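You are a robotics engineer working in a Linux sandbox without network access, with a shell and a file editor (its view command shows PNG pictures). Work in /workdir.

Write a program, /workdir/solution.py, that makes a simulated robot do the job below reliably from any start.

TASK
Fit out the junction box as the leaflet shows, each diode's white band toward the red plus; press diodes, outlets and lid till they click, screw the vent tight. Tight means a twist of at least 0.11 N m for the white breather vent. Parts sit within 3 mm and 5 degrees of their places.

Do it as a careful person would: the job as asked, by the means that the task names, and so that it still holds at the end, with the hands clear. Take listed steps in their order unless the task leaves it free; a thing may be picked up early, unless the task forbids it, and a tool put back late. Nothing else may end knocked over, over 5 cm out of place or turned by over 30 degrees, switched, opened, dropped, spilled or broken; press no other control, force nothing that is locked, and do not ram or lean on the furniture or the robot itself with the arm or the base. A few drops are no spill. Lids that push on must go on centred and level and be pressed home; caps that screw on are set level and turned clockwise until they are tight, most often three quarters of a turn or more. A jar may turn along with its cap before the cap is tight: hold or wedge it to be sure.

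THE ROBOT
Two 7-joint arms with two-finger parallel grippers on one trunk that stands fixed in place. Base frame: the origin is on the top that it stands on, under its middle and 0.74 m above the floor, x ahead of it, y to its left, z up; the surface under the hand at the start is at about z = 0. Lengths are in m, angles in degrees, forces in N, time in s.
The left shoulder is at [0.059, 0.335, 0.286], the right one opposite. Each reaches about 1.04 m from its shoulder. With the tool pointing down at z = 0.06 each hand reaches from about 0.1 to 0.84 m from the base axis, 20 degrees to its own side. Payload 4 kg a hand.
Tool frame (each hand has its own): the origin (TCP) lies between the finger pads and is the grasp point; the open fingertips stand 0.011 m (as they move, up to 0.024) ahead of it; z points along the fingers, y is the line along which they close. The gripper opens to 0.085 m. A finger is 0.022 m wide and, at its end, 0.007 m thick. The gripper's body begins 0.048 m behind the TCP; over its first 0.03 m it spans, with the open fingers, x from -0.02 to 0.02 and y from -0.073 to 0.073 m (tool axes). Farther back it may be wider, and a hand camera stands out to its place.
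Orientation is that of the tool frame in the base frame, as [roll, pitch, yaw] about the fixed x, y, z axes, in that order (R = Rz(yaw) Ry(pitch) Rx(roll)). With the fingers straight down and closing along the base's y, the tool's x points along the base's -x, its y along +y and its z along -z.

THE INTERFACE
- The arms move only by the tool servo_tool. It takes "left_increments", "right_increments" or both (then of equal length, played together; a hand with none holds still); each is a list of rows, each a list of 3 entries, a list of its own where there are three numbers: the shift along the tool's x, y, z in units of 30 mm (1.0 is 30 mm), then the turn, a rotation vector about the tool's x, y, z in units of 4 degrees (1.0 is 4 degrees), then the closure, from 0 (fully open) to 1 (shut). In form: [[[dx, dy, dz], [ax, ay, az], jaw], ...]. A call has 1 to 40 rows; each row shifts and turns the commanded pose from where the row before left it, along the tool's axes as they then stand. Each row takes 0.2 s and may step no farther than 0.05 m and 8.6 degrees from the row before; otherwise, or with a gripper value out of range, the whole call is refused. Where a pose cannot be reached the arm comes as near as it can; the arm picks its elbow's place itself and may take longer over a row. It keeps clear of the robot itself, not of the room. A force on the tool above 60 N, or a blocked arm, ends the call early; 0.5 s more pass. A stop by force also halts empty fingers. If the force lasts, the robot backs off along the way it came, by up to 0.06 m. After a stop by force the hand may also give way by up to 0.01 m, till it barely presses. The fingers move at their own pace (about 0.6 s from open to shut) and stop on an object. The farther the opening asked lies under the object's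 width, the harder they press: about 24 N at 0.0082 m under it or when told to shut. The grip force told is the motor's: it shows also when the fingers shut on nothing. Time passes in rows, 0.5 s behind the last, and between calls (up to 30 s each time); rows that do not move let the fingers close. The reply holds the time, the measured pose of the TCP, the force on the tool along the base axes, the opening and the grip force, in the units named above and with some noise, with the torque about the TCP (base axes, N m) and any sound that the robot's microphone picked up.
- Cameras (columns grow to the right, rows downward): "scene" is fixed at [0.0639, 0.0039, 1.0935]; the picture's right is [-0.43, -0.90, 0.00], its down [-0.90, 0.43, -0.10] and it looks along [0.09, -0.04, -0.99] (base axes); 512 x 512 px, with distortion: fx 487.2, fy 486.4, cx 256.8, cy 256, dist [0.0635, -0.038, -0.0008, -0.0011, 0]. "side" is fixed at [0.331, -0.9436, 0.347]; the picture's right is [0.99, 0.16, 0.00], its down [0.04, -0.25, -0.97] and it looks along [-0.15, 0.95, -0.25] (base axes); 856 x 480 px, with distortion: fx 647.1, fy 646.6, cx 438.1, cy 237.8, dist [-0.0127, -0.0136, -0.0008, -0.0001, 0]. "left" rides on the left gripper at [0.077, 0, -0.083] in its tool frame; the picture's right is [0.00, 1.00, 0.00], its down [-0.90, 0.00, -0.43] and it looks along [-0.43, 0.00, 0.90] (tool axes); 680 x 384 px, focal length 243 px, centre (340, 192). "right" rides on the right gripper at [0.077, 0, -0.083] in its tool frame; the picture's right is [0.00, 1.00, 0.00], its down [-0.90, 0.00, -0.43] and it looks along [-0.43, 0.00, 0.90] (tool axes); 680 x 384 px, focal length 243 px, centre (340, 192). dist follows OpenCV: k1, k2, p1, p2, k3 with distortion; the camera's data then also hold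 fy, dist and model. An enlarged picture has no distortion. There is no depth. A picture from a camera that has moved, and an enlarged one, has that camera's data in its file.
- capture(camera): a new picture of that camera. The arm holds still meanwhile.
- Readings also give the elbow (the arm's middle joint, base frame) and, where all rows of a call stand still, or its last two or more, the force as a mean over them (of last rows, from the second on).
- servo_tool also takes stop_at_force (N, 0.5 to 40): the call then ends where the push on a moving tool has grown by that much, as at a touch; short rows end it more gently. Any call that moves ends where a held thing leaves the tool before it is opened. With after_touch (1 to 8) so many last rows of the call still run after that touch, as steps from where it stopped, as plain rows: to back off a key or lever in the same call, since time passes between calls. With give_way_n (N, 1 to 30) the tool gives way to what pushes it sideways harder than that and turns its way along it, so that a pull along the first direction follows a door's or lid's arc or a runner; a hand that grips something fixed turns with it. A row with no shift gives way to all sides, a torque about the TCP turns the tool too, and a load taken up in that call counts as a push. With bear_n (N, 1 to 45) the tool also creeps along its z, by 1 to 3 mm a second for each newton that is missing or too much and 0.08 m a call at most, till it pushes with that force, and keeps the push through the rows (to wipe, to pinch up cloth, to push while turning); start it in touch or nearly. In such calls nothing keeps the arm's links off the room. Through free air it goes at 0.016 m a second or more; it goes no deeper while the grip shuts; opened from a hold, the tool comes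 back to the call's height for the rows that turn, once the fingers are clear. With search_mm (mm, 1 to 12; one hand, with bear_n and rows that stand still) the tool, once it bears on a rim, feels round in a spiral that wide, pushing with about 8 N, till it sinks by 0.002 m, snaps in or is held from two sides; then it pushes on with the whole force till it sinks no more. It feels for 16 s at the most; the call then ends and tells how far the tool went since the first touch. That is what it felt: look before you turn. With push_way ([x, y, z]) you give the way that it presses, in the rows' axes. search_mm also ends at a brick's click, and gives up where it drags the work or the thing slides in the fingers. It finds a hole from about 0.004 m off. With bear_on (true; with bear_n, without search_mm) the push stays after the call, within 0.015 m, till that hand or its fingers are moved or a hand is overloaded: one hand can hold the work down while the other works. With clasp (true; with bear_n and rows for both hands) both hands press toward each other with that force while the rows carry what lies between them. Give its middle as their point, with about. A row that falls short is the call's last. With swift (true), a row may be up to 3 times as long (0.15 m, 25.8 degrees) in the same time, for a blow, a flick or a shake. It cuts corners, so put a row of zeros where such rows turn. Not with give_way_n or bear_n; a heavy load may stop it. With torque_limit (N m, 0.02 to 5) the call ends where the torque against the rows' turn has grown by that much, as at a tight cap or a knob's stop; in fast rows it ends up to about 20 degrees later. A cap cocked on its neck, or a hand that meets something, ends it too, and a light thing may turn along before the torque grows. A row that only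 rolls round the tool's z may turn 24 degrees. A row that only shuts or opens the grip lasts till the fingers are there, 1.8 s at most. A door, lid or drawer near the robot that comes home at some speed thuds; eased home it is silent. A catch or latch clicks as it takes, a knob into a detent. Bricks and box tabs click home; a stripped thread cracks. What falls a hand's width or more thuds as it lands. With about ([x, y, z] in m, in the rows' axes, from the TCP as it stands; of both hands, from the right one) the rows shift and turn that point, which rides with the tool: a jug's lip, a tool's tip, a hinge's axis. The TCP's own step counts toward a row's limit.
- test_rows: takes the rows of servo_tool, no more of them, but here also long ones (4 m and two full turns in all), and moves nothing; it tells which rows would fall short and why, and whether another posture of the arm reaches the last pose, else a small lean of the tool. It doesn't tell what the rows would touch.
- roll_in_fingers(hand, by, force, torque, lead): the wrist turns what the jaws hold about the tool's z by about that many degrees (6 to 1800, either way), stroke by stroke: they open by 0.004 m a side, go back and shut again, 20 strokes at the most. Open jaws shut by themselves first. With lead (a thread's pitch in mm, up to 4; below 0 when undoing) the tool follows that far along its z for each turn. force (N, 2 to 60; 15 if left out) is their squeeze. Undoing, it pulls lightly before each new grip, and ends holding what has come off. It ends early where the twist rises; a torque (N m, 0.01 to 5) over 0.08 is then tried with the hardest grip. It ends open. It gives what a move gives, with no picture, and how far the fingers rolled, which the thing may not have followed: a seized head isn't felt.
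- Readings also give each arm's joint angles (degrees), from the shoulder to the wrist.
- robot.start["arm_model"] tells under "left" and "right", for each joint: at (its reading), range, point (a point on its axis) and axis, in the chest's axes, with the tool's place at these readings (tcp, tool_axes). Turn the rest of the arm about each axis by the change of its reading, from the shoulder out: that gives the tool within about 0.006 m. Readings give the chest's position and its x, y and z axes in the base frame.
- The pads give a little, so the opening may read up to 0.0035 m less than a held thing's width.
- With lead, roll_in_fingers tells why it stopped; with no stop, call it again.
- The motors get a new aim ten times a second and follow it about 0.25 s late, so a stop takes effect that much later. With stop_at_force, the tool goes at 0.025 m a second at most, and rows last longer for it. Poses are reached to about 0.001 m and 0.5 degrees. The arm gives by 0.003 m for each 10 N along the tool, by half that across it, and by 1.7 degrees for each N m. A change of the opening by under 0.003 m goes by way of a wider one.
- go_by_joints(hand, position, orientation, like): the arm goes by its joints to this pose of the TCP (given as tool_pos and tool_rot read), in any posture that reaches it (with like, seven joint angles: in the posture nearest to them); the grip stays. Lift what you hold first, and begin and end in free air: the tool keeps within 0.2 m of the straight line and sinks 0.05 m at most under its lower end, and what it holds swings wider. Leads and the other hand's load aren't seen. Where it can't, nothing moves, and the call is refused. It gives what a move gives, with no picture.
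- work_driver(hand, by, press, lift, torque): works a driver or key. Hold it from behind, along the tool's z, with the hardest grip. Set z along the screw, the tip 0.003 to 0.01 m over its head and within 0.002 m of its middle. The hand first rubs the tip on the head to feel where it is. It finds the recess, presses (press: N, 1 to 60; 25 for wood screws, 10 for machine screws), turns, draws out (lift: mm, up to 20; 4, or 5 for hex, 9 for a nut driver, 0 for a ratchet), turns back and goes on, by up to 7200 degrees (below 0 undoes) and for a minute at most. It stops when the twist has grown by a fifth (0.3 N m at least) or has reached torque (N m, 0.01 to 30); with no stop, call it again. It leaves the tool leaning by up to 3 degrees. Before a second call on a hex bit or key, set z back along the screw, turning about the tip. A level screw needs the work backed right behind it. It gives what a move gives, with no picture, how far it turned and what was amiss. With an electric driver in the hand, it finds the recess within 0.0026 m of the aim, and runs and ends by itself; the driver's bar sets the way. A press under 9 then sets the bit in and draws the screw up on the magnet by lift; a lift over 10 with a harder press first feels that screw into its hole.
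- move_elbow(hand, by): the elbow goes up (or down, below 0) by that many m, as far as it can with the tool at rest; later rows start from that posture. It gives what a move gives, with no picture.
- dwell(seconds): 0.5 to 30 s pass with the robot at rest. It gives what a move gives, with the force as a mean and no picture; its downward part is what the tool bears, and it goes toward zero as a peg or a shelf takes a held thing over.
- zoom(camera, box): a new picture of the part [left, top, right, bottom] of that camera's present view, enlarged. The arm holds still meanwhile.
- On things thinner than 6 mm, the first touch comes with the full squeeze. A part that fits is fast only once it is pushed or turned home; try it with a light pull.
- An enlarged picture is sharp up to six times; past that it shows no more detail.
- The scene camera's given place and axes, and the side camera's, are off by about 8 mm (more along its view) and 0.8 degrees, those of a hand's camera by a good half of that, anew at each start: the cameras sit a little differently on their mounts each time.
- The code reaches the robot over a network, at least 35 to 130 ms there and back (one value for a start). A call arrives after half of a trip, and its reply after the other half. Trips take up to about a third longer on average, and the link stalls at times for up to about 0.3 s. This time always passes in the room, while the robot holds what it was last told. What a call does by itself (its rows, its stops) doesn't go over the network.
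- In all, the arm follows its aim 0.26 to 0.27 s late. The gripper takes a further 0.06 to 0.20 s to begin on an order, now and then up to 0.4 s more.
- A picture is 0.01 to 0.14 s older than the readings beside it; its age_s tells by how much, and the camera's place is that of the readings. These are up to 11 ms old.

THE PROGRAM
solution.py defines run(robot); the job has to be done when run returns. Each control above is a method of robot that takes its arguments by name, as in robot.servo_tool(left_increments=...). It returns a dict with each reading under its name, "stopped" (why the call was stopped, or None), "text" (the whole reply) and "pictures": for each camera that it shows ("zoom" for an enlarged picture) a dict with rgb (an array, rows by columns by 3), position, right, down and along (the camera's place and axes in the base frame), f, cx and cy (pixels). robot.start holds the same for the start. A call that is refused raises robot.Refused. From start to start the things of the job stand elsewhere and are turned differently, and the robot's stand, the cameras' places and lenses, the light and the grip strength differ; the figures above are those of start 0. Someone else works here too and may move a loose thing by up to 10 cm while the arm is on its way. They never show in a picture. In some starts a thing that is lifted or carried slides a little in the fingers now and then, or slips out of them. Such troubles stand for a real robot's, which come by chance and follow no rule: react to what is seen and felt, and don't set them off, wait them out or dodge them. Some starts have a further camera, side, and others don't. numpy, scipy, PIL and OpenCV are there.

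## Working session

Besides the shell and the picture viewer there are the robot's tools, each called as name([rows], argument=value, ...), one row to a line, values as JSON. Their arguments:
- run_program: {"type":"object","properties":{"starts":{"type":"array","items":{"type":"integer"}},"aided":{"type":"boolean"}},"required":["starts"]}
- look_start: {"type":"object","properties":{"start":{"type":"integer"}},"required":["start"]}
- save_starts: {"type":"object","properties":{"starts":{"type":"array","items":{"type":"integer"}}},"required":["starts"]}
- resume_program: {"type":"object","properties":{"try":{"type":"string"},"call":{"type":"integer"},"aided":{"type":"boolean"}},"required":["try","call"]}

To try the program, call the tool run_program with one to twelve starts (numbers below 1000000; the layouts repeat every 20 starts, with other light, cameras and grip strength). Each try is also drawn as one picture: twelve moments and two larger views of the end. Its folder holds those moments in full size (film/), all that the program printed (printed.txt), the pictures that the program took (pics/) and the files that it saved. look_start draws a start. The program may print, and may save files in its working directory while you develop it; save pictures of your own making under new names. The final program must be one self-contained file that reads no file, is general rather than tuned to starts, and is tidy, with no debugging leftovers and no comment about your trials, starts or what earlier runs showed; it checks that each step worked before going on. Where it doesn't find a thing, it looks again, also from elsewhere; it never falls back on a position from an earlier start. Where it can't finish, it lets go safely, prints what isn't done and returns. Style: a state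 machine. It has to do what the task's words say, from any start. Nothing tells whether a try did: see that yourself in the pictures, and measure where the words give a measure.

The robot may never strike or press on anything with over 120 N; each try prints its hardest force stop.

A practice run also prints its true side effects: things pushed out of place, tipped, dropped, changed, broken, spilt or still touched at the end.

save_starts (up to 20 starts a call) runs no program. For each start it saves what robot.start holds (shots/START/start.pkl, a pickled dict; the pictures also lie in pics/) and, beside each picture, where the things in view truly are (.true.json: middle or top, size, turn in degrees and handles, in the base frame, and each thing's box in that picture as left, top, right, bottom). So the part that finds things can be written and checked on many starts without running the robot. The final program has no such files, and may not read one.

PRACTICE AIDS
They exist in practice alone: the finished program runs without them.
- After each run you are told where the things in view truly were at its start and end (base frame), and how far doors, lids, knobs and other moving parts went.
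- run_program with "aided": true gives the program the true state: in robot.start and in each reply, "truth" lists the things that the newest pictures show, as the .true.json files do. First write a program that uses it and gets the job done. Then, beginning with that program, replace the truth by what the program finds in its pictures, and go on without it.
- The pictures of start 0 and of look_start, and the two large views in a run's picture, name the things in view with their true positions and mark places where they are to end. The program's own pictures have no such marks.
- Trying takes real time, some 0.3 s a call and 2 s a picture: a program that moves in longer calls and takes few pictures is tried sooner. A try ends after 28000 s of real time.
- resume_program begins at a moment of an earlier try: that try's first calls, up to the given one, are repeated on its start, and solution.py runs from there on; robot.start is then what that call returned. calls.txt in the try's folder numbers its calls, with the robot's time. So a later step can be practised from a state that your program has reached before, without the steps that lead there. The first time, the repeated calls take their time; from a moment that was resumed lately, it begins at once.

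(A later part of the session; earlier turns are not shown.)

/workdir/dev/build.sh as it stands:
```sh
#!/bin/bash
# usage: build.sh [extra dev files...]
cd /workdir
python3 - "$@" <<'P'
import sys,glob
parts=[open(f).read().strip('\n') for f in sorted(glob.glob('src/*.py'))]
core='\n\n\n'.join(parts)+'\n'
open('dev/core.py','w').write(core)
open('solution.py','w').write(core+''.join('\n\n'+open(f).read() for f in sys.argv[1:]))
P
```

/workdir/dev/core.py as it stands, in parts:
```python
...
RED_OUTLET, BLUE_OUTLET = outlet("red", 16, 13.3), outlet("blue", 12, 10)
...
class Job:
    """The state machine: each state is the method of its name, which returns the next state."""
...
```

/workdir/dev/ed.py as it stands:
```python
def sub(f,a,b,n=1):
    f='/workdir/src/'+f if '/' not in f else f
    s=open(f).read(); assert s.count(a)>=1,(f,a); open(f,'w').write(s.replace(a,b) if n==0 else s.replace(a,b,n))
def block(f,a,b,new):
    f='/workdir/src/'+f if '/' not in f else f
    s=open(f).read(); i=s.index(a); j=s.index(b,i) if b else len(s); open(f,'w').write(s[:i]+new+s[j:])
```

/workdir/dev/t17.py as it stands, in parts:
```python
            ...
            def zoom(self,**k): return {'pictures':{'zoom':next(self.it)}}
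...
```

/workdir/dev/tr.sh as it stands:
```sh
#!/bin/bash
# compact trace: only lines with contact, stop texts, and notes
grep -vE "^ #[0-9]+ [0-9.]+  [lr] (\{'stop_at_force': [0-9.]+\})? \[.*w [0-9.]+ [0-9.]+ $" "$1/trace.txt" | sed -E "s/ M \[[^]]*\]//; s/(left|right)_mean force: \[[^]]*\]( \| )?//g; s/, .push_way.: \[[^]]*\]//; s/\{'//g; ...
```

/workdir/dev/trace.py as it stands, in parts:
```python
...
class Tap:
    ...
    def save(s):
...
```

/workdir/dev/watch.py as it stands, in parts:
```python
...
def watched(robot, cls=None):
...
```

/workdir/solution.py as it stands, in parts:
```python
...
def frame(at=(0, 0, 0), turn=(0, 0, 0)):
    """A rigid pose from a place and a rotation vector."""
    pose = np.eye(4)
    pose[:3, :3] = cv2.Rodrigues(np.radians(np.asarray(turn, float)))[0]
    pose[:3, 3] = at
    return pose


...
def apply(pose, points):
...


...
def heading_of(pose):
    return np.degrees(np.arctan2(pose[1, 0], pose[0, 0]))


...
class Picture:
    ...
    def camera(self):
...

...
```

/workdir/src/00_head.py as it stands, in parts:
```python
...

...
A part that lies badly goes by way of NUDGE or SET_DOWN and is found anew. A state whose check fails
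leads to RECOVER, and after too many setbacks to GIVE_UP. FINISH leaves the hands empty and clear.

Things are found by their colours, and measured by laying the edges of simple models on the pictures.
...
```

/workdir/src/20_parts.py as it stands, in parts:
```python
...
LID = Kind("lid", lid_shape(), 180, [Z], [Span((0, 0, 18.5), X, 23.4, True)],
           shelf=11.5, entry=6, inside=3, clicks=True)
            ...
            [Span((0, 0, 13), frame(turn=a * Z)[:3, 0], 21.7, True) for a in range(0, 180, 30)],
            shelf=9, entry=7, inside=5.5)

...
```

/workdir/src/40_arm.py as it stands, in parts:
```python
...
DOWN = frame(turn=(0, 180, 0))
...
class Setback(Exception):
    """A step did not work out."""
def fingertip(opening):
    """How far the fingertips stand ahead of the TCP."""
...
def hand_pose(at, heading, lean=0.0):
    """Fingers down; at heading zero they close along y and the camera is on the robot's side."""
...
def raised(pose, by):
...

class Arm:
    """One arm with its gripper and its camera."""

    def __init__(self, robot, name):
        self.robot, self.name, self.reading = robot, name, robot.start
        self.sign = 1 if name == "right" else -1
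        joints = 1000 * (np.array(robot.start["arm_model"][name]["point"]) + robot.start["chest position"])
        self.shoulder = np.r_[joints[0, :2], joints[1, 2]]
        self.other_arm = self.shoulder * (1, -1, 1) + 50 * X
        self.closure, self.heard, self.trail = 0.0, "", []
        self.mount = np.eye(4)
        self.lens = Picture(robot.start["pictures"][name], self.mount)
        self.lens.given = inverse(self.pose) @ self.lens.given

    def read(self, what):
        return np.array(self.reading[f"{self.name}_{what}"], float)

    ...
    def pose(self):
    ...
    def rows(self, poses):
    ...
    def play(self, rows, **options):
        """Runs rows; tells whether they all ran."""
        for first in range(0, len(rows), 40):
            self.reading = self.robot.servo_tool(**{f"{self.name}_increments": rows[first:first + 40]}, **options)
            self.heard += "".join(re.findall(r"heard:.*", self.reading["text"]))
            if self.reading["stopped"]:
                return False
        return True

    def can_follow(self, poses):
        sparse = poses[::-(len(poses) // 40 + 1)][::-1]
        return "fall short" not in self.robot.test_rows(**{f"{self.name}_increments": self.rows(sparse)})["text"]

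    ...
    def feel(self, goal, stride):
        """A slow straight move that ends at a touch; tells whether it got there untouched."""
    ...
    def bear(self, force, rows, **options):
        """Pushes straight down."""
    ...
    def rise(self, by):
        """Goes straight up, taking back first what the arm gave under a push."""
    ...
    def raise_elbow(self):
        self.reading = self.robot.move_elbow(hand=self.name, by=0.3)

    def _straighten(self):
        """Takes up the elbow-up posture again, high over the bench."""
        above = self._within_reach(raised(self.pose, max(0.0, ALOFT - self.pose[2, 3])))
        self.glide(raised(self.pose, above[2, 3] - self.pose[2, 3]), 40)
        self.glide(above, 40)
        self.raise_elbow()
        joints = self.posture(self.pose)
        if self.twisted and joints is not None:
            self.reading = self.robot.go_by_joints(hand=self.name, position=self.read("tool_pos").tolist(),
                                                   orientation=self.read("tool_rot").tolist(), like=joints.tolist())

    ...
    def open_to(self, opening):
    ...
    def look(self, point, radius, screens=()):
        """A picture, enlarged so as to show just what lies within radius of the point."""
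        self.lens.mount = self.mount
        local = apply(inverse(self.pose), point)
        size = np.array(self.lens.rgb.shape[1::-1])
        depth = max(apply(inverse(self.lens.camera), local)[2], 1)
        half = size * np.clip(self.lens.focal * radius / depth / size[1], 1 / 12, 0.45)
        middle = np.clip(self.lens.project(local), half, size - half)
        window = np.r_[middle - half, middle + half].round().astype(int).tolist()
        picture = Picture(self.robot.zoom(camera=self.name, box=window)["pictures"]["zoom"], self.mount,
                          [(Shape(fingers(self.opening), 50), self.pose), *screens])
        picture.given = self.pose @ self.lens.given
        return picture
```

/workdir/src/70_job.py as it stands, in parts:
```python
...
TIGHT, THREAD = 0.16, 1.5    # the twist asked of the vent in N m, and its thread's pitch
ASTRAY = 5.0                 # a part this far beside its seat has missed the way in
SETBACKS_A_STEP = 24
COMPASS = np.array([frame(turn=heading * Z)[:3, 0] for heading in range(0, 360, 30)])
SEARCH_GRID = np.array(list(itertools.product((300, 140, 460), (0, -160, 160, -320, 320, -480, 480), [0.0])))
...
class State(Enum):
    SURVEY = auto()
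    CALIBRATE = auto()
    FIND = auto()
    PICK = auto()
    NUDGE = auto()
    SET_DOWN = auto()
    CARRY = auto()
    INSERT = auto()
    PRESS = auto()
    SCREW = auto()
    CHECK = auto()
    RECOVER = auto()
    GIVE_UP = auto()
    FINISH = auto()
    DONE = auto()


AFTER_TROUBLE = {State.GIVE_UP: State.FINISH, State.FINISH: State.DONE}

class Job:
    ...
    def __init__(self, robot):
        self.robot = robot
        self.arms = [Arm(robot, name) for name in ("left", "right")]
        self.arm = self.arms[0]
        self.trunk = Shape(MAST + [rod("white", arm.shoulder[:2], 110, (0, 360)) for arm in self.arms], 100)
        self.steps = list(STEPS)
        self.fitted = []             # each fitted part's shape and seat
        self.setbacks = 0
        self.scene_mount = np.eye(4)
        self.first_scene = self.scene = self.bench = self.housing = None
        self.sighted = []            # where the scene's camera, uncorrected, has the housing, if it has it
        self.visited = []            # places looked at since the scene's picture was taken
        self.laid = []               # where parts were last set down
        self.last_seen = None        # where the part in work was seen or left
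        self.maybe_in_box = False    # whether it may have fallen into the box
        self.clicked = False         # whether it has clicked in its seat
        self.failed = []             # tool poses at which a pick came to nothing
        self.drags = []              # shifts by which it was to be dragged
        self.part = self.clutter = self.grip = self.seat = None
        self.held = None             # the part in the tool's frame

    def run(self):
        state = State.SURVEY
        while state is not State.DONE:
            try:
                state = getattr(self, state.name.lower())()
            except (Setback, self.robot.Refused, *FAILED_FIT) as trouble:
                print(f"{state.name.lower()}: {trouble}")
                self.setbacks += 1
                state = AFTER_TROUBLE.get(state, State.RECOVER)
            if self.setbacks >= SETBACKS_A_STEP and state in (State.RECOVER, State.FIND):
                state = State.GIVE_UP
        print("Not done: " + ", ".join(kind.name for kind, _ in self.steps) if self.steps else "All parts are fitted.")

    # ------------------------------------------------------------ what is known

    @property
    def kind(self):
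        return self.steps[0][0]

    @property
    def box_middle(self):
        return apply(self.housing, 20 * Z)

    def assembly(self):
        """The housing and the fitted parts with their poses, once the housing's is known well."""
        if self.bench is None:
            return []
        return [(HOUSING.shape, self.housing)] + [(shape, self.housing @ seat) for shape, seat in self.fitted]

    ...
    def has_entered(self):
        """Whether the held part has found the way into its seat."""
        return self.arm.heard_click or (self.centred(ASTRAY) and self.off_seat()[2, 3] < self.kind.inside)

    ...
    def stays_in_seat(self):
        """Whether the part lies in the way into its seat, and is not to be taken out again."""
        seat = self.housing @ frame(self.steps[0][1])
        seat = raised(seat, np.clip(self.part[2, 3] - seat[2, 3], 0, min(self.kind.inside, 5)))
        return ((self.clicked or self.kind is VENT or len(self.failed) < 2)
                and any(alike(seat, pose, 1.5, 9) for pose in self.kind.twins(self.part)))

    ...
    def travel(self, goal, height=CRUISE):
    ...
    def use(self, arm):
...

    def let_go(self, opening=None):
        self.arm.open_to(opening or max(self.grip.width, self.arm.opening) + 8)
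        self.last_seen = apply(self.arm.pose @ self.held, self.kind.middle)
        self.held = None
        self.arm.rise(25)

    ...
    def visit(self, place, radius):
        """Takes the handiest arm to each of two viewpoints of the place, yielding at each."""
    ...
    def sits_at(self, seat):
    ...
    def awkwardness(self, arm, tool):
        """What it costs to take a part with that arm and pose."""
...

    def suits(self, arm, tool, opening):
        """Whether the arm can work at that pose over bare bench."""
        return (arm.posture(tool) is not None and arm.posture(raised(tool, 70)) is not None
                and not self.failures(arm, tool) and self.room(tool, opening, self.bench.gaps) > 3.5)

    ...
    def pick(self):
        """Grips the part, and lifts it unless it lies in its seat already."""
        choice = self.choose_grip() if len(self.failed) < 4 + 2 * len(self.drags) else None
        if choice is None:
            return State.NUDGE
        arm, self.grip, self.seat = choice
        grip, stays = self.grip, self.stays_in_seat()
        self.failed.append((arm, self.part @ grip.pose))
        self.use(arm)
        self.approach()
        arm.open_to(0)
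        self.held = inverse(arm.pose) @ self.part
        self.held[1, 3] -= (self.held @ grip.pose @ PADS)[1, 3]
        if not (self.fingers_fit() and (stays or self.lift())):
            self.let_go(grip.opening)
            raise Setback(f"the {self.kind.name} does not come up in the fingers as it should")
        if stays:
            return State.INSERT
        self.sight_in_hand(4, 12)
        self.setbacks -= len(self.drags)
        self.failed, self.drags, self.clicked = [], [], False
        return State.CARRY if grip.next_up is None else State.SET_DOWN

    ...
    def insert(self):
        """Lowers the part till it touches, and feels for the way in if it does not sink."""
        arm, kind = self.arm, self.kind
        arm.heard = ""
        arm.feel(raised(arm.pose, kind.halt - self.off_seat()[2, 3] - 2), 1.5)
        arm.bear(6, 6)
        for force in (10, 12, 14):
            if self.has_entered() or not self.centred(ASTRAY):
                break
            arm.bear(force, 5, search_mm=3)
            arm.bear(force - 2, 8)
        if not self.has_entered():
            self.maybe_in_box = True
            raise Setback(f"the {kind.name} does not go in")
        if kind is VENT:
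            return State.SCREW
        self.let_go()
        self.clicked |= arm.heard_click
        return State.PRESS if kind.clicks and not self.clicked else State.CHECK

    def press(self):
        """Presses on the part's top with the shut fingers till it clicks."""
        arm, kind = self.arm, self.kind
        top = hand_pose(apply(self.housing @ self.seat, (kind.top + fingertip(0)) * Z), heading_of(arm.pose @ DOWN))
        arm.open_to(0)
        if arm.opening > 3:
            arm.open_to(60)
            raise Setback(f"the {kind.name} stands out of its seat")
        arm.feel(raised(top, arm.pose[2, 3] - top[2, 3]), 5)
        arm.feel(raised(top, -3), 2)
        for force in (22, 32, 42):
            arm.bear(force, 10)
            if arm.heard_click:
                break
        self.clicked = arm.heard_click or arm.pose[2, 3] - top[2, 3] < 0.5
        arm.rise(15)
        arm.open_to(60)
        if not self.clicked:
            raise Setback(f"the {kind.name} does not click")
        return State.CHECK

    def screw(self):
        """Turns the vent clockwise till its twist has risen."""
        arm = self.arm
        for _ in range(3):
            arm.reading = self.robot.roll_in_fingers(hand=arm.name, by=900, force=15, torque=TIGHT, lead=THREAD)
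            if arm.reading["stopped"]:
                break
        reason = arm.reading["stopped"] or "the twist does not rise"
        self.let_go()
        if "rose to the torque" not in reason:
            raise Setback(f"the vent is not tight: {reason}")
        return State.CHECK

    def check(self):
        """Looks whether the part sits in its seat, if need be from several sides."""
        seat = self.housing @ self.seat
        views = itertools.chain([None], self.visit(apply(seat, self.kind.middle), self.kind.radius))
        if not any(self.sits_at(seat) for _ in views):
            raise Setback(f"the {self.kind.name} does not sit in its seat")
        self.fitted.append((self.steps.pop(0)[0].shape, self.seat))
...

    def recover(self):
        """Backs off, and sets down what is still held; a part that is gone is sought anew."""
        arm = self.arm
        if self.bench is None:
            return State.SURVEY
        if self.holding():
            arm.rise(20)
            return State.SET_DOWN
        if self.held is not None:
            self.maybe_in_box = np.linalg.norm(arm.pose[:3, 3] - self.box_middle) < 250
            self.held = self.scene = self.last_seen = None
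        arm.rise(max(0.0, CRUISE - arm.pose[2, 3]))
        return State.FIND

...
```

```bash
cd /workdir; cat > /tmp/e.py <<'P'
from ed import *
A,J='40_arm.py','70_job.py'
sub('20_parts.py','shelf=9, entry=7, inside=5.5)','shelf=9, entry=7, inside=6.2)')
sub(A,'''class Arm:
    """One arm with its gripper and its camera."""

    def __init__(self, robot, name):
        self.robot, self.name, self.reading = robot, name, robot.start
''','''class Ear:
    """What has been heard of catches: a click as one takes, a pop as one lets go."""

    def __init__(self):
        self.clicked = self.popped = False

    def note(self, reply):
        for sound in re.findall("snap|click|pop", "".join(re.findall("heard:.*", reply["text"]))):
            self.clicked = sound != "pop"
            self.popped |= sound == "pop"


class Arm:
    """One arm with its gripper and its camera."""

    def __init__(self, robot, name, ear):
        self.robot, self.name, self.ear, self.reading = robot, name, ear, robot.start
''')
sub(A,'self.closure, self.heard, self.trail = 0.0, "", []','self.closure, self.trail = 0.0, []')
sub(A,'''    def read(self, what):
''','''    def call(self, control, **arguments):
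        reply = getattr(self.robot, control)(**arguments)
        self.ear.note(reply)
        return reply

    def read(self, what):
''')
sub(A,'''    @property
    def heard_click(self):
        return "snap" in self.heard or "click" in self.heard

''','')
sub(A,'''            self.reading = self.robot.servo_tool(**{f"{self.name}_increments": rows[first:first + 40]}, **options)
            self.heard += "".join(re.findall(r"heard:.*", self.reading["text"]))
''','''            self.reading = self.call("servo_tool", **{f"{self.name}_increments": rows[first:first + 40]}, **options)
''')
sub(A,'self.robot.test_rows(**','self.call("test_rows", **')
sub(A,'self.robot.move_elbow(hand','self.call("move_elbow", hand')
sub(A,'''self.robot.go_by_joints(hand=self.name, position=self.read("tool_pos").tolist(),
                                                   orientation=''','''self.call("go_by_joints", hand=self.name, position=self.read("tool_pos").tolist(),
                                     orientation=''')
sub(A,'self.robot.zoom(camera=self.name','self.call("zoom", camera=self.name')

sub(J,'''    CHECK = auto()
''','''    CHECK = auto()
    SECURE = auto()
''')
sub(J,'AFTER_TROUBLE = {State.GIVE_UP','AFTER_TROUBLE = {State.SECURE: State.SECURE, State.GIVE_UP')
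sub(J,'''        self.robot = robot
        self.arms = [Arm(robot, name) for''','''        self.robot, self.ear = robot, Ear()
        self.arms = [Arm(robot, name, self.ear) for''')
sub(J,"each fitted part's shape and seat","each fitted part's kind and seat")
sub(J,'''        self.clicked = False         # whether it has clicked in its seat
''','')
sub(J,'state in (State.RECOVER, State.FIND):','state in (State.RECOVER, State.FIND, State.SECURE):')
sub(J,'''        print("Not done: " + ", ".join(kind.name for kind, _ in self.steps) if self.steps else "All parts are fitted.")
''','''        undone = [kind.name for kind, _ in self.steps] + ["a part whose catch has let go"] * self.ear.popped
        print("Not done: " + ", ".join(undone) if undone else "All parts are fitted.")
''')
sub(J,'[(shape, self.housing @ seat) for shape, seat in self.fitted]','[(kind.shape, self.housing @ seat) for kind, seat in self.fitted]')
sub(J,'return self.arm.heard_click or (self','return self.ear.clicked or (self')
sub(J,'return ((self.clicked or','return ((self.ear.clicked or')
sub(J,'self.failed, self.drags, self.clicked = [], [], False','self.failed, self.drags, self.ear.clicked = [], [], False')
sub(J,'''        arm.heard = ""
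''','')
sub(J,'''        self.clicked |= arm.heard_click
        return State.PRESS if kind.clicks and not self.clicked else''','''        return State.PRESS if kind.clicks and not self.ear.clicked else''')
sub(J,'''    def let_go(self, opening=None):
''','''    def push_down(self, home, forces):
        """Pushes with the shut fingers toward that pose, harder till a click; tells how far they stay over it."""
        arm = self.arm
        arm.feel(raised(home, arm.pose[2, 3] - home[2, 3]), 5)
        arm.feel(raised(home, -3), 2)
        for force in forces:
            arm.bear(force, 10)
            if self.ear.clicked:
                break
        proud = arm.pose[2, 3] - home[2, 3]
        arm.rise(15)
        return proud

    def let_go(self, opening=None):
''')
sub(J,'''    def suits(self, arm, tool, opening):
''','''    def choose_push(self, spot):
        """The arm, and the pose of its shut fingers on that spot, that it takes least to get to."""
        tools = [hand_pose(spot + fingertip(0) * Z, heading_of(self.housing) + heading) for heading in (0, 180)]
        return min(itertools.product(self.arms, tools), key=lambda option: self.awkwardness(*option))

    def suits(self, arm, tool, opening):
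''')
block(J,'    def press(self):','    def recover(self):','''    def press(self):
        """Presses on the part's top with the shut fingers till it clicks."""
        arm, kind = self.arm, self.kind
        home = hand_pose(apply(self.housing @ self.seat, (kind.top + fingertip(0)) * Z), heading_of(arm.pose @ DOWN))
        arm.open_to(0)
        if arm.opening > 3:
            arm.open_to(60)
            raise Setback(f"the {kind.name} stands out of its seat")
        proud = self.push_down(home, (22, 32, 42))
        arm.open_to(60)
        if proud > 0.5 and not self.ear.clicked:
            raise Setback(f"the {kind.name} does not click")
        self.ear.clicked = True
        return State.CHECK

    def screw(self):
        """Turns the vent clockwise till its twist has risen."""
        arm = self.arm
        for _ in range(3):
            arm.reading = arm.call("roll_in_fingers", hand=arm.name, by=900, force=15, torque=TIGHT, lead=THREAD)
            if arm.reading["stopped"] or self.ear.popped:
                break
        reason = arm.reading["stopped"] or "the twist does not rise"
        self.let_go()
        if self.ear.popped:
            return State.SECURE
        if "rose to the torque" not in reason:
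            raise Setback(f"the vent is not tight: {reason}")
        return State.CHECK

    def check(self):
        """Looks whether the part sits in its seat, if need be from several sides."""
        seat = self.housing @ self.seat
        views = itertools.chain([None], self.visit(apply(seat, self.kind.middle), self.kind.radius))
        if not any(self.sits_at(seat) for _ in views):
            raise Setback(f"the {self.kind.name} does not sit in its seat")
        self.fitted.append((self.steps.pop(0)[0], self.seat))
        self.setbacks, self.last_seen, self.ear.clicked, self.failed, self.drags = 0, None, False, [], []
        return State.FIND if self.steps and not self.ear.popped else State.SECURE

    def secure(self):
        """After a pop, and at the end, presses once more on each part with a catch that can be reached."""
        lids = [(kind, seat @ frame(BESIDE_VENT)) for kind, seat in self.fitted if kind is LID]
        self.setbacks += SETBACKS_A_STEP // 6
        for kind, seat in lids or [(kind, seat) for kind, seat in self.fitted if kind.clicks]:
            arm, home = self.choose_push(apply(self.housing @ seat, kind.top * Z))
            self.use(arm)
            arm.closure = 1.0
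            self.travel(raised(home, 25))
            if self.push_down(home, [26]) > 2:
                raise Setback(f"the {kind.name} stands out of its seat")
            if self.ear.clicked:
                print(f"secure: the {kind.name} had come loose, and has clicked again")
            self.ear.clicked = False
        self.ear.popped = False
        return State.FIND if self.steps else State.FINISH

''')
sub(J,'''SETBACKS_A_STEP = 24
''','''BESIDE_VENT = 35 * Y         # where the lid is pressed once the vent may be on it
SETBACKS_A_STEP = 24
''')
sub('00_head.py','''leads to RECOVER, and after too many setbacks to GIVE_UP. FINISH leaves the hands empty and clear.
''','''leads to RECOVER, and after too many setbacks to GIVE_UP. SECURE presses home again what may have
come loose. FINISH leaves the hands empty and clear.
''')
P
PYTHONPATH=/workdir/dev python3 /tmp/e.py && dev/build.sh && python3 -B -c "import solution"; awk 'length>120' solution.py; grep -n "fitted" solution.py dev/e7.py dev/watch.py | cut -c1-170; cat dev/e7.py | head -50; cat dev/trace.py | head -40 | cut -c1-200
```

```text
solution.py:609:    return max(fits, key=lambda fitted: agreement(picture, shape, fitted))
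solution.py:1340:        self.fitted = []             # each fitted part's kind and seat
solution.py:1366:        print("Not done: " + ", ".join(undone) if undone else "All parts are fitted.")
solution.py:1379:        """The housing and the fitted parts with their poses, once the housing's is known well."""
solution.py:1382:        return [(HOUSING.shape, self.housing)] + [(kind.shape, self.housing @ seat) for kind, seat in self.fitted]
solution.py:1935:        self.fitted.append((self.steps.pop(0)[0], self.seat))
solution.py:1941:        lids = [(kind, seat @ frame(BESIDE_VENT)) for kind, seat in self.fitted if kind is LID]
solution.py:1943:        for kind, seat in lids or [(kind, seat) for kind, seat in self.fitted if kind.clicks]:
dev/watch.py:35:            R.snaps[R.n] = _pk.loads(_pk.dumps(dict(state=name, done=len(job.fitted), seats=[s for _, s in job.fitted], arm=job.arm.name, grip=job.grip an
class J(Job):
    dropped = set()
    def carry(self):
        k = len(self.steps); seed = int(abs(self.robot.start['pictures']['scene']['position'][2])*1e5)
        if k in self.dropped or k not in np.random.default_rng(seed).permutation(np.arange(1, 12))[:4]: return Job.carry(self)
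        self.dropped.add(k)
        arm, kind, R = self.arm, self.kind, self.robot
        dice = np.random.default_rng(seed + k)
        at = np.r_[dice.uniform(-55, 35), dice.uniform(-65, 65), 0]
        seat = self.seat.copy(); seat[:3, 3] = at + (0, 0, 62 if kind is VENT else 46)
        if kind is LID: seat[:2, 3] *= 0.7
        self.bring(self.housing @ seat @ frame(turn=(0, 0, dice.uniform(-35, 35))))
        arm.open_to(85); arm.rise(20); arm.open_to(0)
        R.say('   DROPPED at', at); print('drop', kind.name)
        raise Setback('on purpose')
def run(robot):
    R, job = watched(robot, J)
    try: job.run()
    finally: R.save(); _pk.dump(R.snaps, open('snaps.pkl', 'wb'))
import pickle as _pk, time as _tm
class Tap:
    """dev only: logs calls and keeps pictures"""
    def __init__(s, robot, verbose=True):
        s._r = robot; s.start = robot.start; s.Refused = robot.Refused; s.log = []; s.tag = ''; s.n = 0; s.t0 = _tm.time(); s.v = verbose; s.truth = robot.start.get('truth'); s.last = robot.start; s.l
    def say(s, *a):
        s.lines.append(' '.join(str(np.round(x, 2).tolist()) if isinstance(x, (np.ndarray, np.floating, float)) else str(x) for x in a))
    def __getattr__(s, name):
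        f = getattr(s._r, name)
        def g(**kw):
            if _tm.time()-s.t0 > 5400: raise TimeoutError('dev cap')
            r = f(**kw); s.n += 1
            s.truth = r.get('truth', s.truth)
            for k, v in r['pictures'].items():
                d = dict(v); d['rgb'] = cv2.imencode('.jpg', np.asarray(v['rgb'])[:, :, ::-1], [cv2.IMWRITE_JPEG_QUALITY, 97, cv2.IMWRITE_JPEG_SAMPLING_FACTOR, 0x111111])[1]
                d.update(tag=s.tag, cam=kw.get('camera'), n=s.n, truth=r.get('truth'), read={a: b for a, b in s.last.items() if a.startswith(('left_', 'right_'))}); s.log.append(d)
            if 'time' in r:
                s.last = r
                h = kw.get('hand') or ('left' if 'left_increments' in kw else 'right')
                txt = ' | '.join(l for l in r['text'].split('\n') if (l.split(':')[0] not in s.start or l.startswith('stopped')) and not l.startswith(('right joints', 'left joints', 'stops so far')))
                opt = {k: v for k, v in kw.items() if 'incr' not in k and k not in ('hand', 'position', 'orientation', 'like')}
                s.say(' #%d' % s.n, r['time'], '' if name == 'servo_tool' else name, h[0], opt or '', (np.array(r[h+'_tool_pos'])*1000).round(1), 'F', r[h+'_ft_force'], 'M', r[h+'_moment'], 'w', round
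            elif name == 'test_rows' and 'short' in r['text']: s.say(' #%d' % s.n, r['text'], s.last['left_joint angles'], s.last['right_joint angles'])
            return r
        return g
    def save(s):
        _pk.dump(s.log, open('log.pkl', 'wb')); open('trace.txt', 'w').write('\n'.join(s.lines)+'\n'); import resource; print('real %.0f s, %d MB' % (_tm.time()-s.t0, resource.getrusage(0).ru_maxrss//
```

```bash
cd /workdir; cat > dev/e8.py <<'P'
class J(Job):
    once = False
    def check(self):
        if self.kind is BLUE_OUTLET: self.ear.popped = True
        return Job.check(self)
    def insert(self):
        s = Job.insert(self)
        if s is State.SCREW and not self.once:
            self.once = True
            for force in (10, 12, 14):
                self.arm.bear(force, 5, search_mm=3); self.arm.bear(force - 2, 8)
        return s
def run(robot):
    R, job = watched(robot, J)
    try: job.run()
    finally: R.save(); _pk.dump(R.snaps, open('snaps.pkl', 'wb'))
P
dev/build.sh dev/trace.py dev/watch.py dev/e8.py
```

```text
(no output)
```

run_program(starts=[86,77,74], aided=false)

```text
start 86: the program ran to its end; ended at 759 s after 426 calls; force stops 0; side effects: none; picture: runs/034_start86/film.png
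truly, at the start (base frame, m): brass terminal block middle [0.19, 0.206, 0.005], turned 33.0 degrees; brass terminal block middle [0.269, -0.043, 0.005], turned 66.0 degrees; brass terminal block middle [0.303, 0.23, 0.005], turned 88.0 degrees; brass terminal block middle [0.311, 0.341, 0.005], turned 30.0 degrees; bypass diode middle [0.234, 0.304, 0.01], turned 15.0 degrees; bypass diode middle [0.477, 0.068, 0.01], turned -67.0 degrees; bypass diode middle [0.174, 0.125, 0.01], turned -152.0 degrees; red cable outlet middle [0.502, -0.048, 0.01], turned 176.0 degrees; blue cable outlet middle [0.206, -0.244, 0.01], turned -28.0 degrees; finned lid middle [0.345, -0.242, 0.011], turned 37.0 degrees; white breather vent middle [0.306, -0.128, 0.01], turned -136.0 degrees; junction box housing middle [0.378, 0.02, 0.021], turned -90.0 degrees; junction box leaflet middle [0.637, 0.02, 0.133], turned -90.0 degrees; roller leaflet middle [0.636, 0.58, 0.133], turned -90.0 degrees; scrap tray middle [0.428, 0.43, 0.015], turned -90.0 degrees; worn wheel middle [0.288, 0.44, 0.013], turned -90.0 degrees
truly, at the end (base frame, m): brass terminal block middle [0.384, -0.019, 0.015], turned -89.0 degrees; brass terminal block middle [0.384, 0.059, 0.015], turned 90.0 degrees; brass terminal block middle [0.384, 0.007, 0.015], turned 90.0 degrees; brass terminal block middle [0.384, 0.033, 0.015], turned -89.0 degrees; bypass diode middle [0.384, 0.046, 0.023], turned -90.0 degrees; bypass diode middle [0.384, -0.006, 0.023], turned -90.0 degrees; bypass diode middle [0.384, 0.02, 0.023], turned -90.0 degrees; red cable outlet middle [0.328, 0.059, 0.026], turned -90.0 degrees; blue cable outlet middle [0.329, -0.019, 0.026], turned -89.0 degrees; finned lid middle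 [0.378, 0.02, 0.042], turned 90.0 degrees; white breather vent middle [0.378, 0.02, 0.056], turned -149.0 degrees; untidy teal t-shirt middle [0.316, -0.69, 0.008], its own corners (two of the hem, then the upper outer ends) [[0.125, -0.597, 0.002], [0.233, -0.51, 0.002], [0.131, -0.699, 0.008], [0.118, -0.623, 0.001]], the middle of its top edge [0.453, -0.503, 0.011], 33% lying open; roller parts board middle [0.368, 0.72, 0.01], turned -90.0 degrees; worn wheel middle [0.288, 0.44, 0.013], turned -90.0 degrees; new wheel middle [0.428, 0.72, 0.021], turned -90.0 degrees; scrap tray middle [0.428, 0.43, 0.015], turned -90.0 degrees
All parts are fitted.
real 913 s, 350 MB

start 77: the program ran to its end; ended at 897 s after 499 calls; force stops 0; side effects: none; picture: runs/034_start77/film.png
truly, at the start (base frame, m): brass terminal block middle [0.102, -0.118, 0.005], turned -24.0 degrees; brass terminal block middle [0.403, 0.05, 0.005], turned 137.0 degrees; brass terminal block middle [0.389, -0.015, 0.005], turned 45.0 degrees; brass terminal block middle [0.22, 0.266, 0.005], turned -149.0 degrees; bypass diode middle [0.172, -0.069, 0.01], turned 152.0 degrees; bypass diode middle [0.101, 0.051, 0.01], turned 99.0 degrees; bypass diode middle [0.394, -0.092, 0.01], turned -20.0 degrees; red cable outlet middle [0.375, -0.387, 0.01], turned -169.0 degrees; blue cable outlet middle [0.141, -0.288, 0.01], turned 16.0 degrees; finned lid middle [0.289, -0.24, 0.011], turned 8.0 degrees; white breather vent middle [0.357, 0.229, 0.01], turned 29.0 degrees; junction box leaflet middle [0.537, -0.08, 0.133], turned -90.0 degrees; diode board middle [0.308, 0.11, 0.006], turned -90.0 degrees; junction box housing middle [0.278, -0.08, 0.021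], turned -90.0 degrees
truly, at the end (base frame, m): brass terminal block middle [0.284, -0.119, 0.015], turned 90.0 degrees; brass terminal block middle [0.284, -0.067, 0.015], turned -90.0 degrees; brass terminal block middle [0.284, -0.093, 0.015], turned 91.0 degrees; brass terminal block middle [0.284, -0.041, 0.015], turned -89.0 degrees; bypass diode middle [0.284, -0.055, 0.023], turned -90.0 degrees; bypass diode middle [0.284, -0.08, 0.023], turned -90.0 degrees; bypass diode middle [0.284, -0.106, 0.023], turned -90.0 degrees; red cable outlet middle [0.228, -0.041, 0.026], turned -90.0 degrees; blue cable outlet middle [0.229, -0.119, 0.026], turned -90.0 degrees; finned lid middle [0.278, -0.08, 0.042], turned 90.0 degrees; white breather vent middle [0.278, -0.08, 0.056], turned -29.0 degrees; roller parts board middle [0.268, 0.62, 0.01], turned -90.0 degrees; new wheel middle [0.328, 0.62, 0.021], turned -90.0 degrees; untidy teal t-shirt middle [0.216, -0.79, 0.008], its own corners (two of the hem, then the upper outer ends) [[0.025, -0.697, 0.002], [0.133, -0.61, 0.002], [0.031, -0.799, 0.008], [0.018, -0.723, 0.001]], the middle of its top edge [0.353, -0.603, 0.011], 33% lying open; worn wheel middle [0.188, 0.34, 0.013], turned -90.0 degrees; roller leaflet middle [0.537, 0.48, 0.133], turned -90.0 degrees
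secure: the lid had come loose, and has clicked again
All parts are fitted.
real 1079 s, 299 MB

start 74: the program ran to its end; ended at 1319 s after 689 calls; force stops 0; side effects: none; picture: runs/034_start74/film.png
truly, at the start (base frame, m): brass terminal block middle [0.216, 0.133, 0.005], turned 72.0 degrees; brass terminal block middle [0.2, -0.14, 0.005], turned -173.0 degrees; brass terminal block middle [0.276, -0.002, 0.005], turned 70.0 degrees; brass terminal block middle [0.152, -0.09, 0.005], turned -91.0 degrees; bypass diode middle [0.267, 0.122, 0.01], turned 178.0 degrees; bypass diode middle [0.315, 0.121, 0.01], turned -128.0 degrees; bypass diode middle [0.5, -0.035, 0.01], turned 30.0 degrees; red cable outlet middle [0.415, -0.413, 0.01], turned -37.0 degrees; blue cable outlet middle [0.266, -0.147, 0.01], turned 165.0 degrees; finned lid middle [0.273, -0.35, 0.011], turned 21.0 degrees; white breather vent middle [0.379, 0.14, 0.01], turned -130.0 degrees; scrap tray middle [0.428, 0.23, 0.015], turned -90.0 degrees; roller leaflet middle [0.637, 0.38, 0.133], turned -90.0 degrees; junction box leaflet middle [0.637, -0.18, 0.133], turned -90.0 degrees; junction box housing middle [0.378, -0.18, 0.021], turned -90.0 degrees; worn wheel middle [0.288, 0.24, 0.013], turned -90.0 degrees
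truly, at the end (base frame, m): brass terminal block middle [0.384, -0.141, 0.015], turned 90.0 degrees; brass terminal block middle [0.384, -0.193, 0.015], turned 90.0 degrees; brass terminal block middle [0.384, -0.166, 0.015], turned 90.0 degrees; brass terminal block middle [0.384, -0.219, 0.015], turned -90.0 degrees; bypass diode middle [0.384, -0.179, 0.023], turned -90.0 degrees; bypass diode middle [0.384, -0.206, 0.023], turned -90.0 degrees; bypass diode middle [0.384, -0.153, 0.023], turned -90.0 degrees; red cable outlet middle [0.328, -0.141, 0.026], turned -90.0 degrees; blue cable outlet middle [0.329, -0.219, 0.026], turned -90.0 degrees; finned lid middle [0.378, -0.18, 0.042], turned 90.0 degrees; white breather vent middle [0.378, -0.18, 0.056], turned -170.0 degrees; roller parts board middle [0.368, 0.52, 0.01], turned -90.0 degrees; new wheel middle [0.428, 0.52, 0.021], turned -90.0 degrees; untidy teal t-shirt middle [0.316, -0.89, 0.008], its own corners (two of the hem, then the upper outer ends) [[0.125, -0.797, 0.002], [0.232, -0.71, 0.002], [0.13, -0.899, 0.008], [0.117, -0.823, 0.001]], the middle of its top edge [0.453, -0.703, 0.011], 33% lying open
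carry: stopped in row 7 (left hand): the held thing left the tool; the commanded pose is now the measured one
carry: stopped in row 11 (left hand): the held thing left the tool; the commanded pose is now the measured one
set_down: stopped in row 18 (right hand): the held thing left the tool; the commanded pose is now the measured one
secure: the lid had come loose, and has clicked again
All parts are fitted.
real 1616 s, 426 MB
```

```bash
cd /workdir/dev; for r in 86 77 74; do echo $r; ./tr.sh ../runs/034_start$r 250 | awk '/== INSERT vent/{p=1} p' | sed -E 's/the (left|right) tool went since the first touch//; s/it sank and bears again.*/sank/; s/roll_in_fingers//; s/force: 15 torque: 0.16 lead: 1.5//; s/the twist at the wrist//g; s/stopped in row [0-9]+ ://' | grep -v "fit vent" | cut -c1-170; done; echo; ./tr.sh ../runs/034_start77 120 | awk '/== SECURE lid/{p=1} /== FIND lid/{p=0} p' | grep bear
```

```text
86
== INSERT vent call 403 cpu 92
 #404 620.6  l saf: 4} [377.6 20.4 84.4] F [-0.2 -0.2 0.6] w 21.4 20.6  TOUCH
 #405 622.5  l bear_n: 6} [377.7 20.4 84.4] F [-0.7 0.7 5.0] w 21.4 21.2 
   off [-0.12 -0.46 5.32 0.27 0.23 0.35]
 #406 629.6  l bear_n: 10 search_mm: 3} [375.9 21.3 84.3] F [0.2 0.3 0.1] w 20.9 20.5 : [-0.0017 0.001 0.0001] |  sank
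 #407 631.8  l bear_n: 8} [376.1 21.0 83.8] F [0.1 2.3 8.6] w 20.9 21.3 
 #408 639.5  l bear_n: 12 search_mm: 3} [377.7 22.1 83.2] F [-0.4 -0.4 -0.1] w 20.9 20.9 : [0.0016 0.001 -0.0005] |  sank
 #409 641.8  l bear_n: 10} [377.8 21.9 83.1] F [-2.2 2.1 9.3] w 20.9 20.5 
 #410 647.9  l bear_n: 14 search_mm: 3} [376.5 21.6 82.9] F [0.9 -0.1 0.3] w 20.9 20.6 : [-0.0014 -0.0001 -0.0002] |  sank
 #411 650.1  l bear_n: 12} [376.6 21.4 82.8] F [-2.8 3.0 11.3] w 20.9 20.8 
== SCREW vent call 411 cpu 92
 #412 712.5  l by: 900 } [377.6 21.2 79.0] F [-0.7 -1.2 0.2] w 31.9 0.1 fingers rolled: 900.0 | strokes: 6
 #413 737.6  l by: 900 } [378.4 21.0 78.4] F [-0.8 -0.2 0.4] w 31.9 0.1 fingers rolled: 172.0 | strokes: 3 | stopped:  rose to the torque asked for
 #414 738.9  l  [378.3 21.0 78.4] F [-0.1 -0.6 0.1] w 40.0 0.1 
== CHECK vent call 415 cpu 92
== SECURE  call 416 cpu 92
 #418 742.4  l  [378.1 -14.7 101.8] F [-0.4 -0.7 -0.2] w 0.0 15.9 
 #420 746.9  l saf: 4} [378.4 -15.1 77.0] F [0.3 -0.5 0.4] w 0.0 11.4  TOUCH
 #421 749.5  l bear_n: 26} [378.4 -15.5 76.6] F [-4.4 7.1 25.8] w 0.0 11.5 
== FINISH  call 422 cpu 92
 #425 758.0  l  [193.6 650.1 231.5] F [0.2 0.0 0.3] w 0.0 15.7 
 #426 759.0 move_elbow l by: 0.3} [193.6 650.0 231.6] F [-0.9 -0.5 -0.3] w 0.0 16.4 left hand out of reach approached as far as the arm can: row 1
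77
== INSERT vent call 450 cpu 91
 #451 679.3  l saf: 4} [277.3 -80.9 87.9] F [-0.2 -0.3 0.3] w 21.7 41.9  TOUCH
 #452 681.1  l bear_n: 6} [277.4 -81.2 87.8] F [-0.8 1.6 5.6] w 21.7 41.6 
   off [1.34 -0.77 7.6 0.13 -0.1 -0.12]
 #453 691.5  l bear_n: 10 search_mm: 3} [277.1 -77.7 85.5] F [-0.2 -1.7 1.6] w 21.7 42.1 : [-0.0004 0.0033 -0.0021] | heard: pop |  sank
 #454 693.6  l bear_n: 8} [277.2 -78.4 85.1] F [0.0 0.5 8.8] w 21.7 41.4 
   off [-0.48 0.17 4.91 -0.33 -1.27 -0.22]
 #455 710.4  l bear_n: 10 search_mm: 3} [277.8 -79.2 85.0] F [1.6 0.8 5.9] w 21.7 42.4 : [0.0007 -0.001 0.0]
 #456 712.5  l bear_n: 8} [277.9 -79.2 85.0] F [0.7 0.9 7.6] w 21.7 41.7 
 #457 720.2  l bear_n: 12 search_mm: 3} [279.5 -77.0 86.0] F [-1.0 -0.5 0.8] w 21.7 41.7 : [0.0015 0.0022 0.001] |  sank
 #458 722.4  l bear_n: 10} [279.1 -77.8 84.7] F [-3.5 1.6 9.7] w 21.7 42.5 
 #459 739.1  l bear_n: 14 search_mm: 3} [277.8 -76.8 84.8] F [-0.6 -2.1 7.9] w 21.7 42.0 : [-0.0014 0.0011 0.0]
 #460 741.3  l bear_n: 12} [278.0 -76.8 84.5] F [-2.5 -1.9 11.0] w 21.7 41.7 
== SCREW vent call 460 cpu 92
 #461 789.4  l by: 900 } [279.1 -76.4 92.0] F [-1.0 0.0 0.0] w 0.0 33.6 fingers rolled: 570.0 | strokes: 4 | stopped: the grip shut on nothing
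 #462 790.8  l  [279.1 -76.4 91.9] F [-0.6 -0.7 -0.2] w 29.8 0.1 
== SECURE vent call 463 cpu 92
 #465 795.7  l  [277.5 -113.5 101.5] F [-0.4 -0.8 0.3] w 0.0 33.7 
 #467 800.2  l saf: 4} [277.9 -115.6 77.1] F [0.0 0.9 1.7] w 0.0 32.0 heard: snap |  TOUCH
 #468 802.8  l bear_n: 26} [278.0 -116.3 76.8] F [-3.6 8.1 26.7] w 0.0 31.8 
== FIND vent call 469 cpu 92
 #471 806.3  l  [236.8 -21.1 98.5] F [0.2 -0.1 -0.5] w 84.6 0.1 
 #474 808.5  l  [211.2 -110.9 98.4] F [-0.2 -0.1 -0.4] w 84.6 0.0 
   locate vent []
   rummage #475 vent 30 [(1.18 [279.0 -80.0 58.0] [-0.0 -0.0 1.0]) (1.17 [279.0 -80.0 58.0] [0.0 0.0 1.0])]
== PICK vent call 475 cpu 101
 #477 820.8  l  [278.5 -81.6 138.3] F [0.3 0.1 -1.0] w 34.0 0.1 
 #483 826.4  l  [280.2 -80.5 81.3] F [0.5 1.3 0.3] w 21.6 41.9 
   grip left 21.7 33.7 0.0 None
== INSERT vent call 483 cpu 102
   off [-0.89 -0.5 2.99 -0.28 0.49 50.74]
 #484 827.7  l saf: 4} [280.2 -80.5 81.3] F [0.9 2.1 0.5] w 21.6 41.7  TOUCH
 #485 829.4  l bear_n: 6} [280.2 -80.5 81.3] F [0.8 3.8 4.6] w 21.6 42.0 
   off [-0.93 -0.54 2.99 -0.33 0.58 50.74]
== SCREW vent call 485 cpu 102
 #486 871.5  l by: 900 } [278.1 -79.8 79.9] F [-0.8 -0.7 0.0] w 31.6 0.1 fingers rolled: 488.0 | strokes: 5 | stopped:  rose to the torque asked for
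 #487 872.7  l  [278.1 -79.8 79.8] F [0.2 -0.2 -0.5] w 39.1 0.0 
== CHECK vent call 488 cpu 102
== SECURE  call 489 cpu 102
 #491 877.8  l  [279.7 -115.5 101.7] F [0.6 0.0 -0.2] w 0.0 33.8 
 #493 882.3  l saf: 4} [276.5 -114.3 77.2] F [-0.1 1.0 1.8] w 0.0 31.7  TOUCH
 #494 884.8  l bear_n: 26} [276.5 -114.6 76.8] F [-4.4 6.8 24.8] w 0.0 31.6 
== FINISH  call 495 cpu 102
 #498 895.6  l  [188.6 650.3 234.5] F [0.8 0.2 -0.2] w 0.0 33.8 
 #499 896.7 move_elbow l by: 0.3} [188.5 650.0 234.5] F [0.2 0.8 -0.8] w 0.0 33.8 left hand out of reach approached as far as the arm can: row 1
74
== INSERT vent call 642 cpu 349
 #643 1139.4  r saf: 4} [377.9 -180.4 84.3] F [0.1 1.2 0.5] w 21.3 42.8  TOUCH
 #644 1141.2  r bear_n: 6} [377.9 -180.4 84.3] F [-0.1 -0.2 5.3] w 21.3 42.6 
   off [-0.09 0.02 5.14 0.13 -0.43 -0.17]
 #645 1147.5  r bear_n: 10 search_mm: 3} [377.1 -181.9 84.8] F [0.0 0.9 0.7] w 21.3 43.4 : [-0.0007 -0.0016 0.0003] | heard: pop |  sank
 #646 1149.8  r bear_n: 8} [377.9 -181.6 84.2] F [-1.0 0.5 7.8] w 21.3 42.4 
 #647 1156.5  r bear_n: 12 search_mm: 3} [376.1 -179.7 84.4] F [0.4 -0.3 0.5] w 21.3 42.6 : [-0.0019 0.0019 0.0004] |  sank
 #648 1158.8  r bear_n: 10} [376.5 -179.8 83.9] F [-1.5 -1.7 11.2] w 21.3 42.8 
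 #649 1175.6  r bear_n: 14 search_mm: 3} [377.9 -180.8 83.8] F [-2.7 -0.6 6.2] w 21.3 43.3 : [0.0015 -0.0009 0.0001]
 #650 1177.8  r bear_n: 12} [378.1 -180.7 83.6] F [-3.9 -0.8 11.4] w 21.3 41.9 
== SCREW vent call 650 cpu 349
 #651 1239.5  r by: 900 } [378.2 -180.0 83.6] F [-0.4 0.2 -0.7] w 32.1 0.1 fingers rolled: 900.0 | strokes: 6
 #652 1240.7  r  [378.2 -180.0 83.5] F [-0.3 -0.1 0.6] w 39.8 0.1 
== SECURE vent call 653 cpu 349
 #655 1247.3  r  [377.8 -214.9 100.5] F [-0.3 -0.6 -0.9] w 0.1 34.5 
 #657 1251.7  r saf: 4} [379.1 -215.4 77.3] F [0.7 0.2 1.3] w 0.1 32.5 heard: snap |  TOUCH
 #658 1254.4  r bear_n: 26} [379.4 -215.3 77.0] F [-4.7 -2.4 25.4] w 0.1 32.9 
== FIND vent call 659 cpu 349
 #661 1258.1  r  [327.6 -230.0 100.5] F [0.2 0.2 0.5] w 84.7 0.1 
 #664 1260.4  r  [301.4 -152.8 100.1] F [-1.3 0.4 0.6] w 84.7 0.1 
   locate vent []
   rummage #665 vent 30 [(1.2 [378.0 -180.0 57.0] [-0.01 0.0 1.0]) (1.2 [378.0 -180.0 57.0] [-0.01 -0.0 1.0])]
== PICK vent call 665 cpu 358
 #667 1271.8  r  [379.6 -180.0 134.8] F [-0.4 -0.7 0.2] w 32.9 0.0 
 #673 1277.9  r  [378.6 -179.9 80.7] F [-0.5 0.1 1.0] w 21.2 42.7 
   grip right 21.7 33.7 0.0 None
== INSERT vent call 673 cpu 358
   off [-0.2 0.22 1.84 -0.49 -0.22 -0.21]
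 #674 1279.1  r saf: 4} [378.6 -179.9 80.7] F [0.1 0.1 0.6] w 21.2 42.4  TOUCH
 #675 1280.9  r bear_n: 6} [378.7 -179.9 80.7] F [-1.9 -1.5 7.1] w 21.2 42.8 
   off [-0.15 0.13 1.84 -0.49 -0.22 -0.21]
== SCREW vent call 675 cpu 358
 #676 1297.3  r by: 900 } [377.8 -180.6 79.8] F [-0.4 0.2 -0.4] w 31.5 0.1 fingers rolled: 169.0 | strokes: 3 | stopped:  rose to the torque asked for
 #677 1298.7  r  [377.8 -180.6 79.8] F [-1.3 -0.6 0.0] w 39.4 0.1 
== CHECK vent call 678 cpu 358
== SECURE  call 679 cpu 359
 #681 1304.1  r  [377.7 -215.4 101.2] F [0.3 0.1 -0.4] w 0.1 34.6 
 #683 1308.7  r saf: 4} [379.4 -215.4 77.3] F [0.3 0.4 0.3] w 0.1 33.1  TOUCH
 #684 1311.3  r bear_n: 26} [379.5 -215.4 76.9] F [-5.1 -1.4 25.8] w 0.1 32.8 
== FINISH  call 685 cpu 359
 #688 1318.3  r  [188.2 -648.9 230.8] F [-0.1 0.4 -0.4] w 0.1 34.4 
 #689 1319.3 move_elbow r by: 0.3} [188.3 -648.7 230.8] F [0.7 -0.3 -0.3] w 0.1 34.5 right hand out of reach approached as far as the arm can: row 1

 #368 563.5  l bear_n: 26} [283.6 -52.7 55.4] F [-2.8 5.2 25.3] w 0.0 31.5 
 #374 573.7  l bear_n: 26} [286.1 -78.3 55.6] F [-2.2 7.1 25.9] w 0.0 31.4 
 #380 583.8  l bear_n: 26} [287.1 -106.1 55.5] F [-1.0 8.2 25.6] w 0.0 31.8 
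 #386 594.4  l bear_n: 26} [230.0 -41.6 59.1] F [-1.4 6.8 26.1] w 0.0 31.7 
 #392 605.2  l bear_n: 26} [229.7 -120.7 59.1] F [-1.1 8.7 27.4] w 0.0 31.7 
```

```bash
cd /workdir && dev/build.sh && wc solution.py && awk 'length>120' solution.py | wc -l && python3 -m py_compile solution.py && ls src && grep -n -i -E "trace|watch|truth|open\(" solution.py | head
```

```text
 1987 11547 97053 solution.py
0
00_head.py
10_geom.py
20_parts.py
30_vision.py
35_find.py
37_stray.py
40_arm.py
50_bench.py
60_grip.py
70_job.py
1036:                self._retrace()
1051:    def _retrace(self):
```

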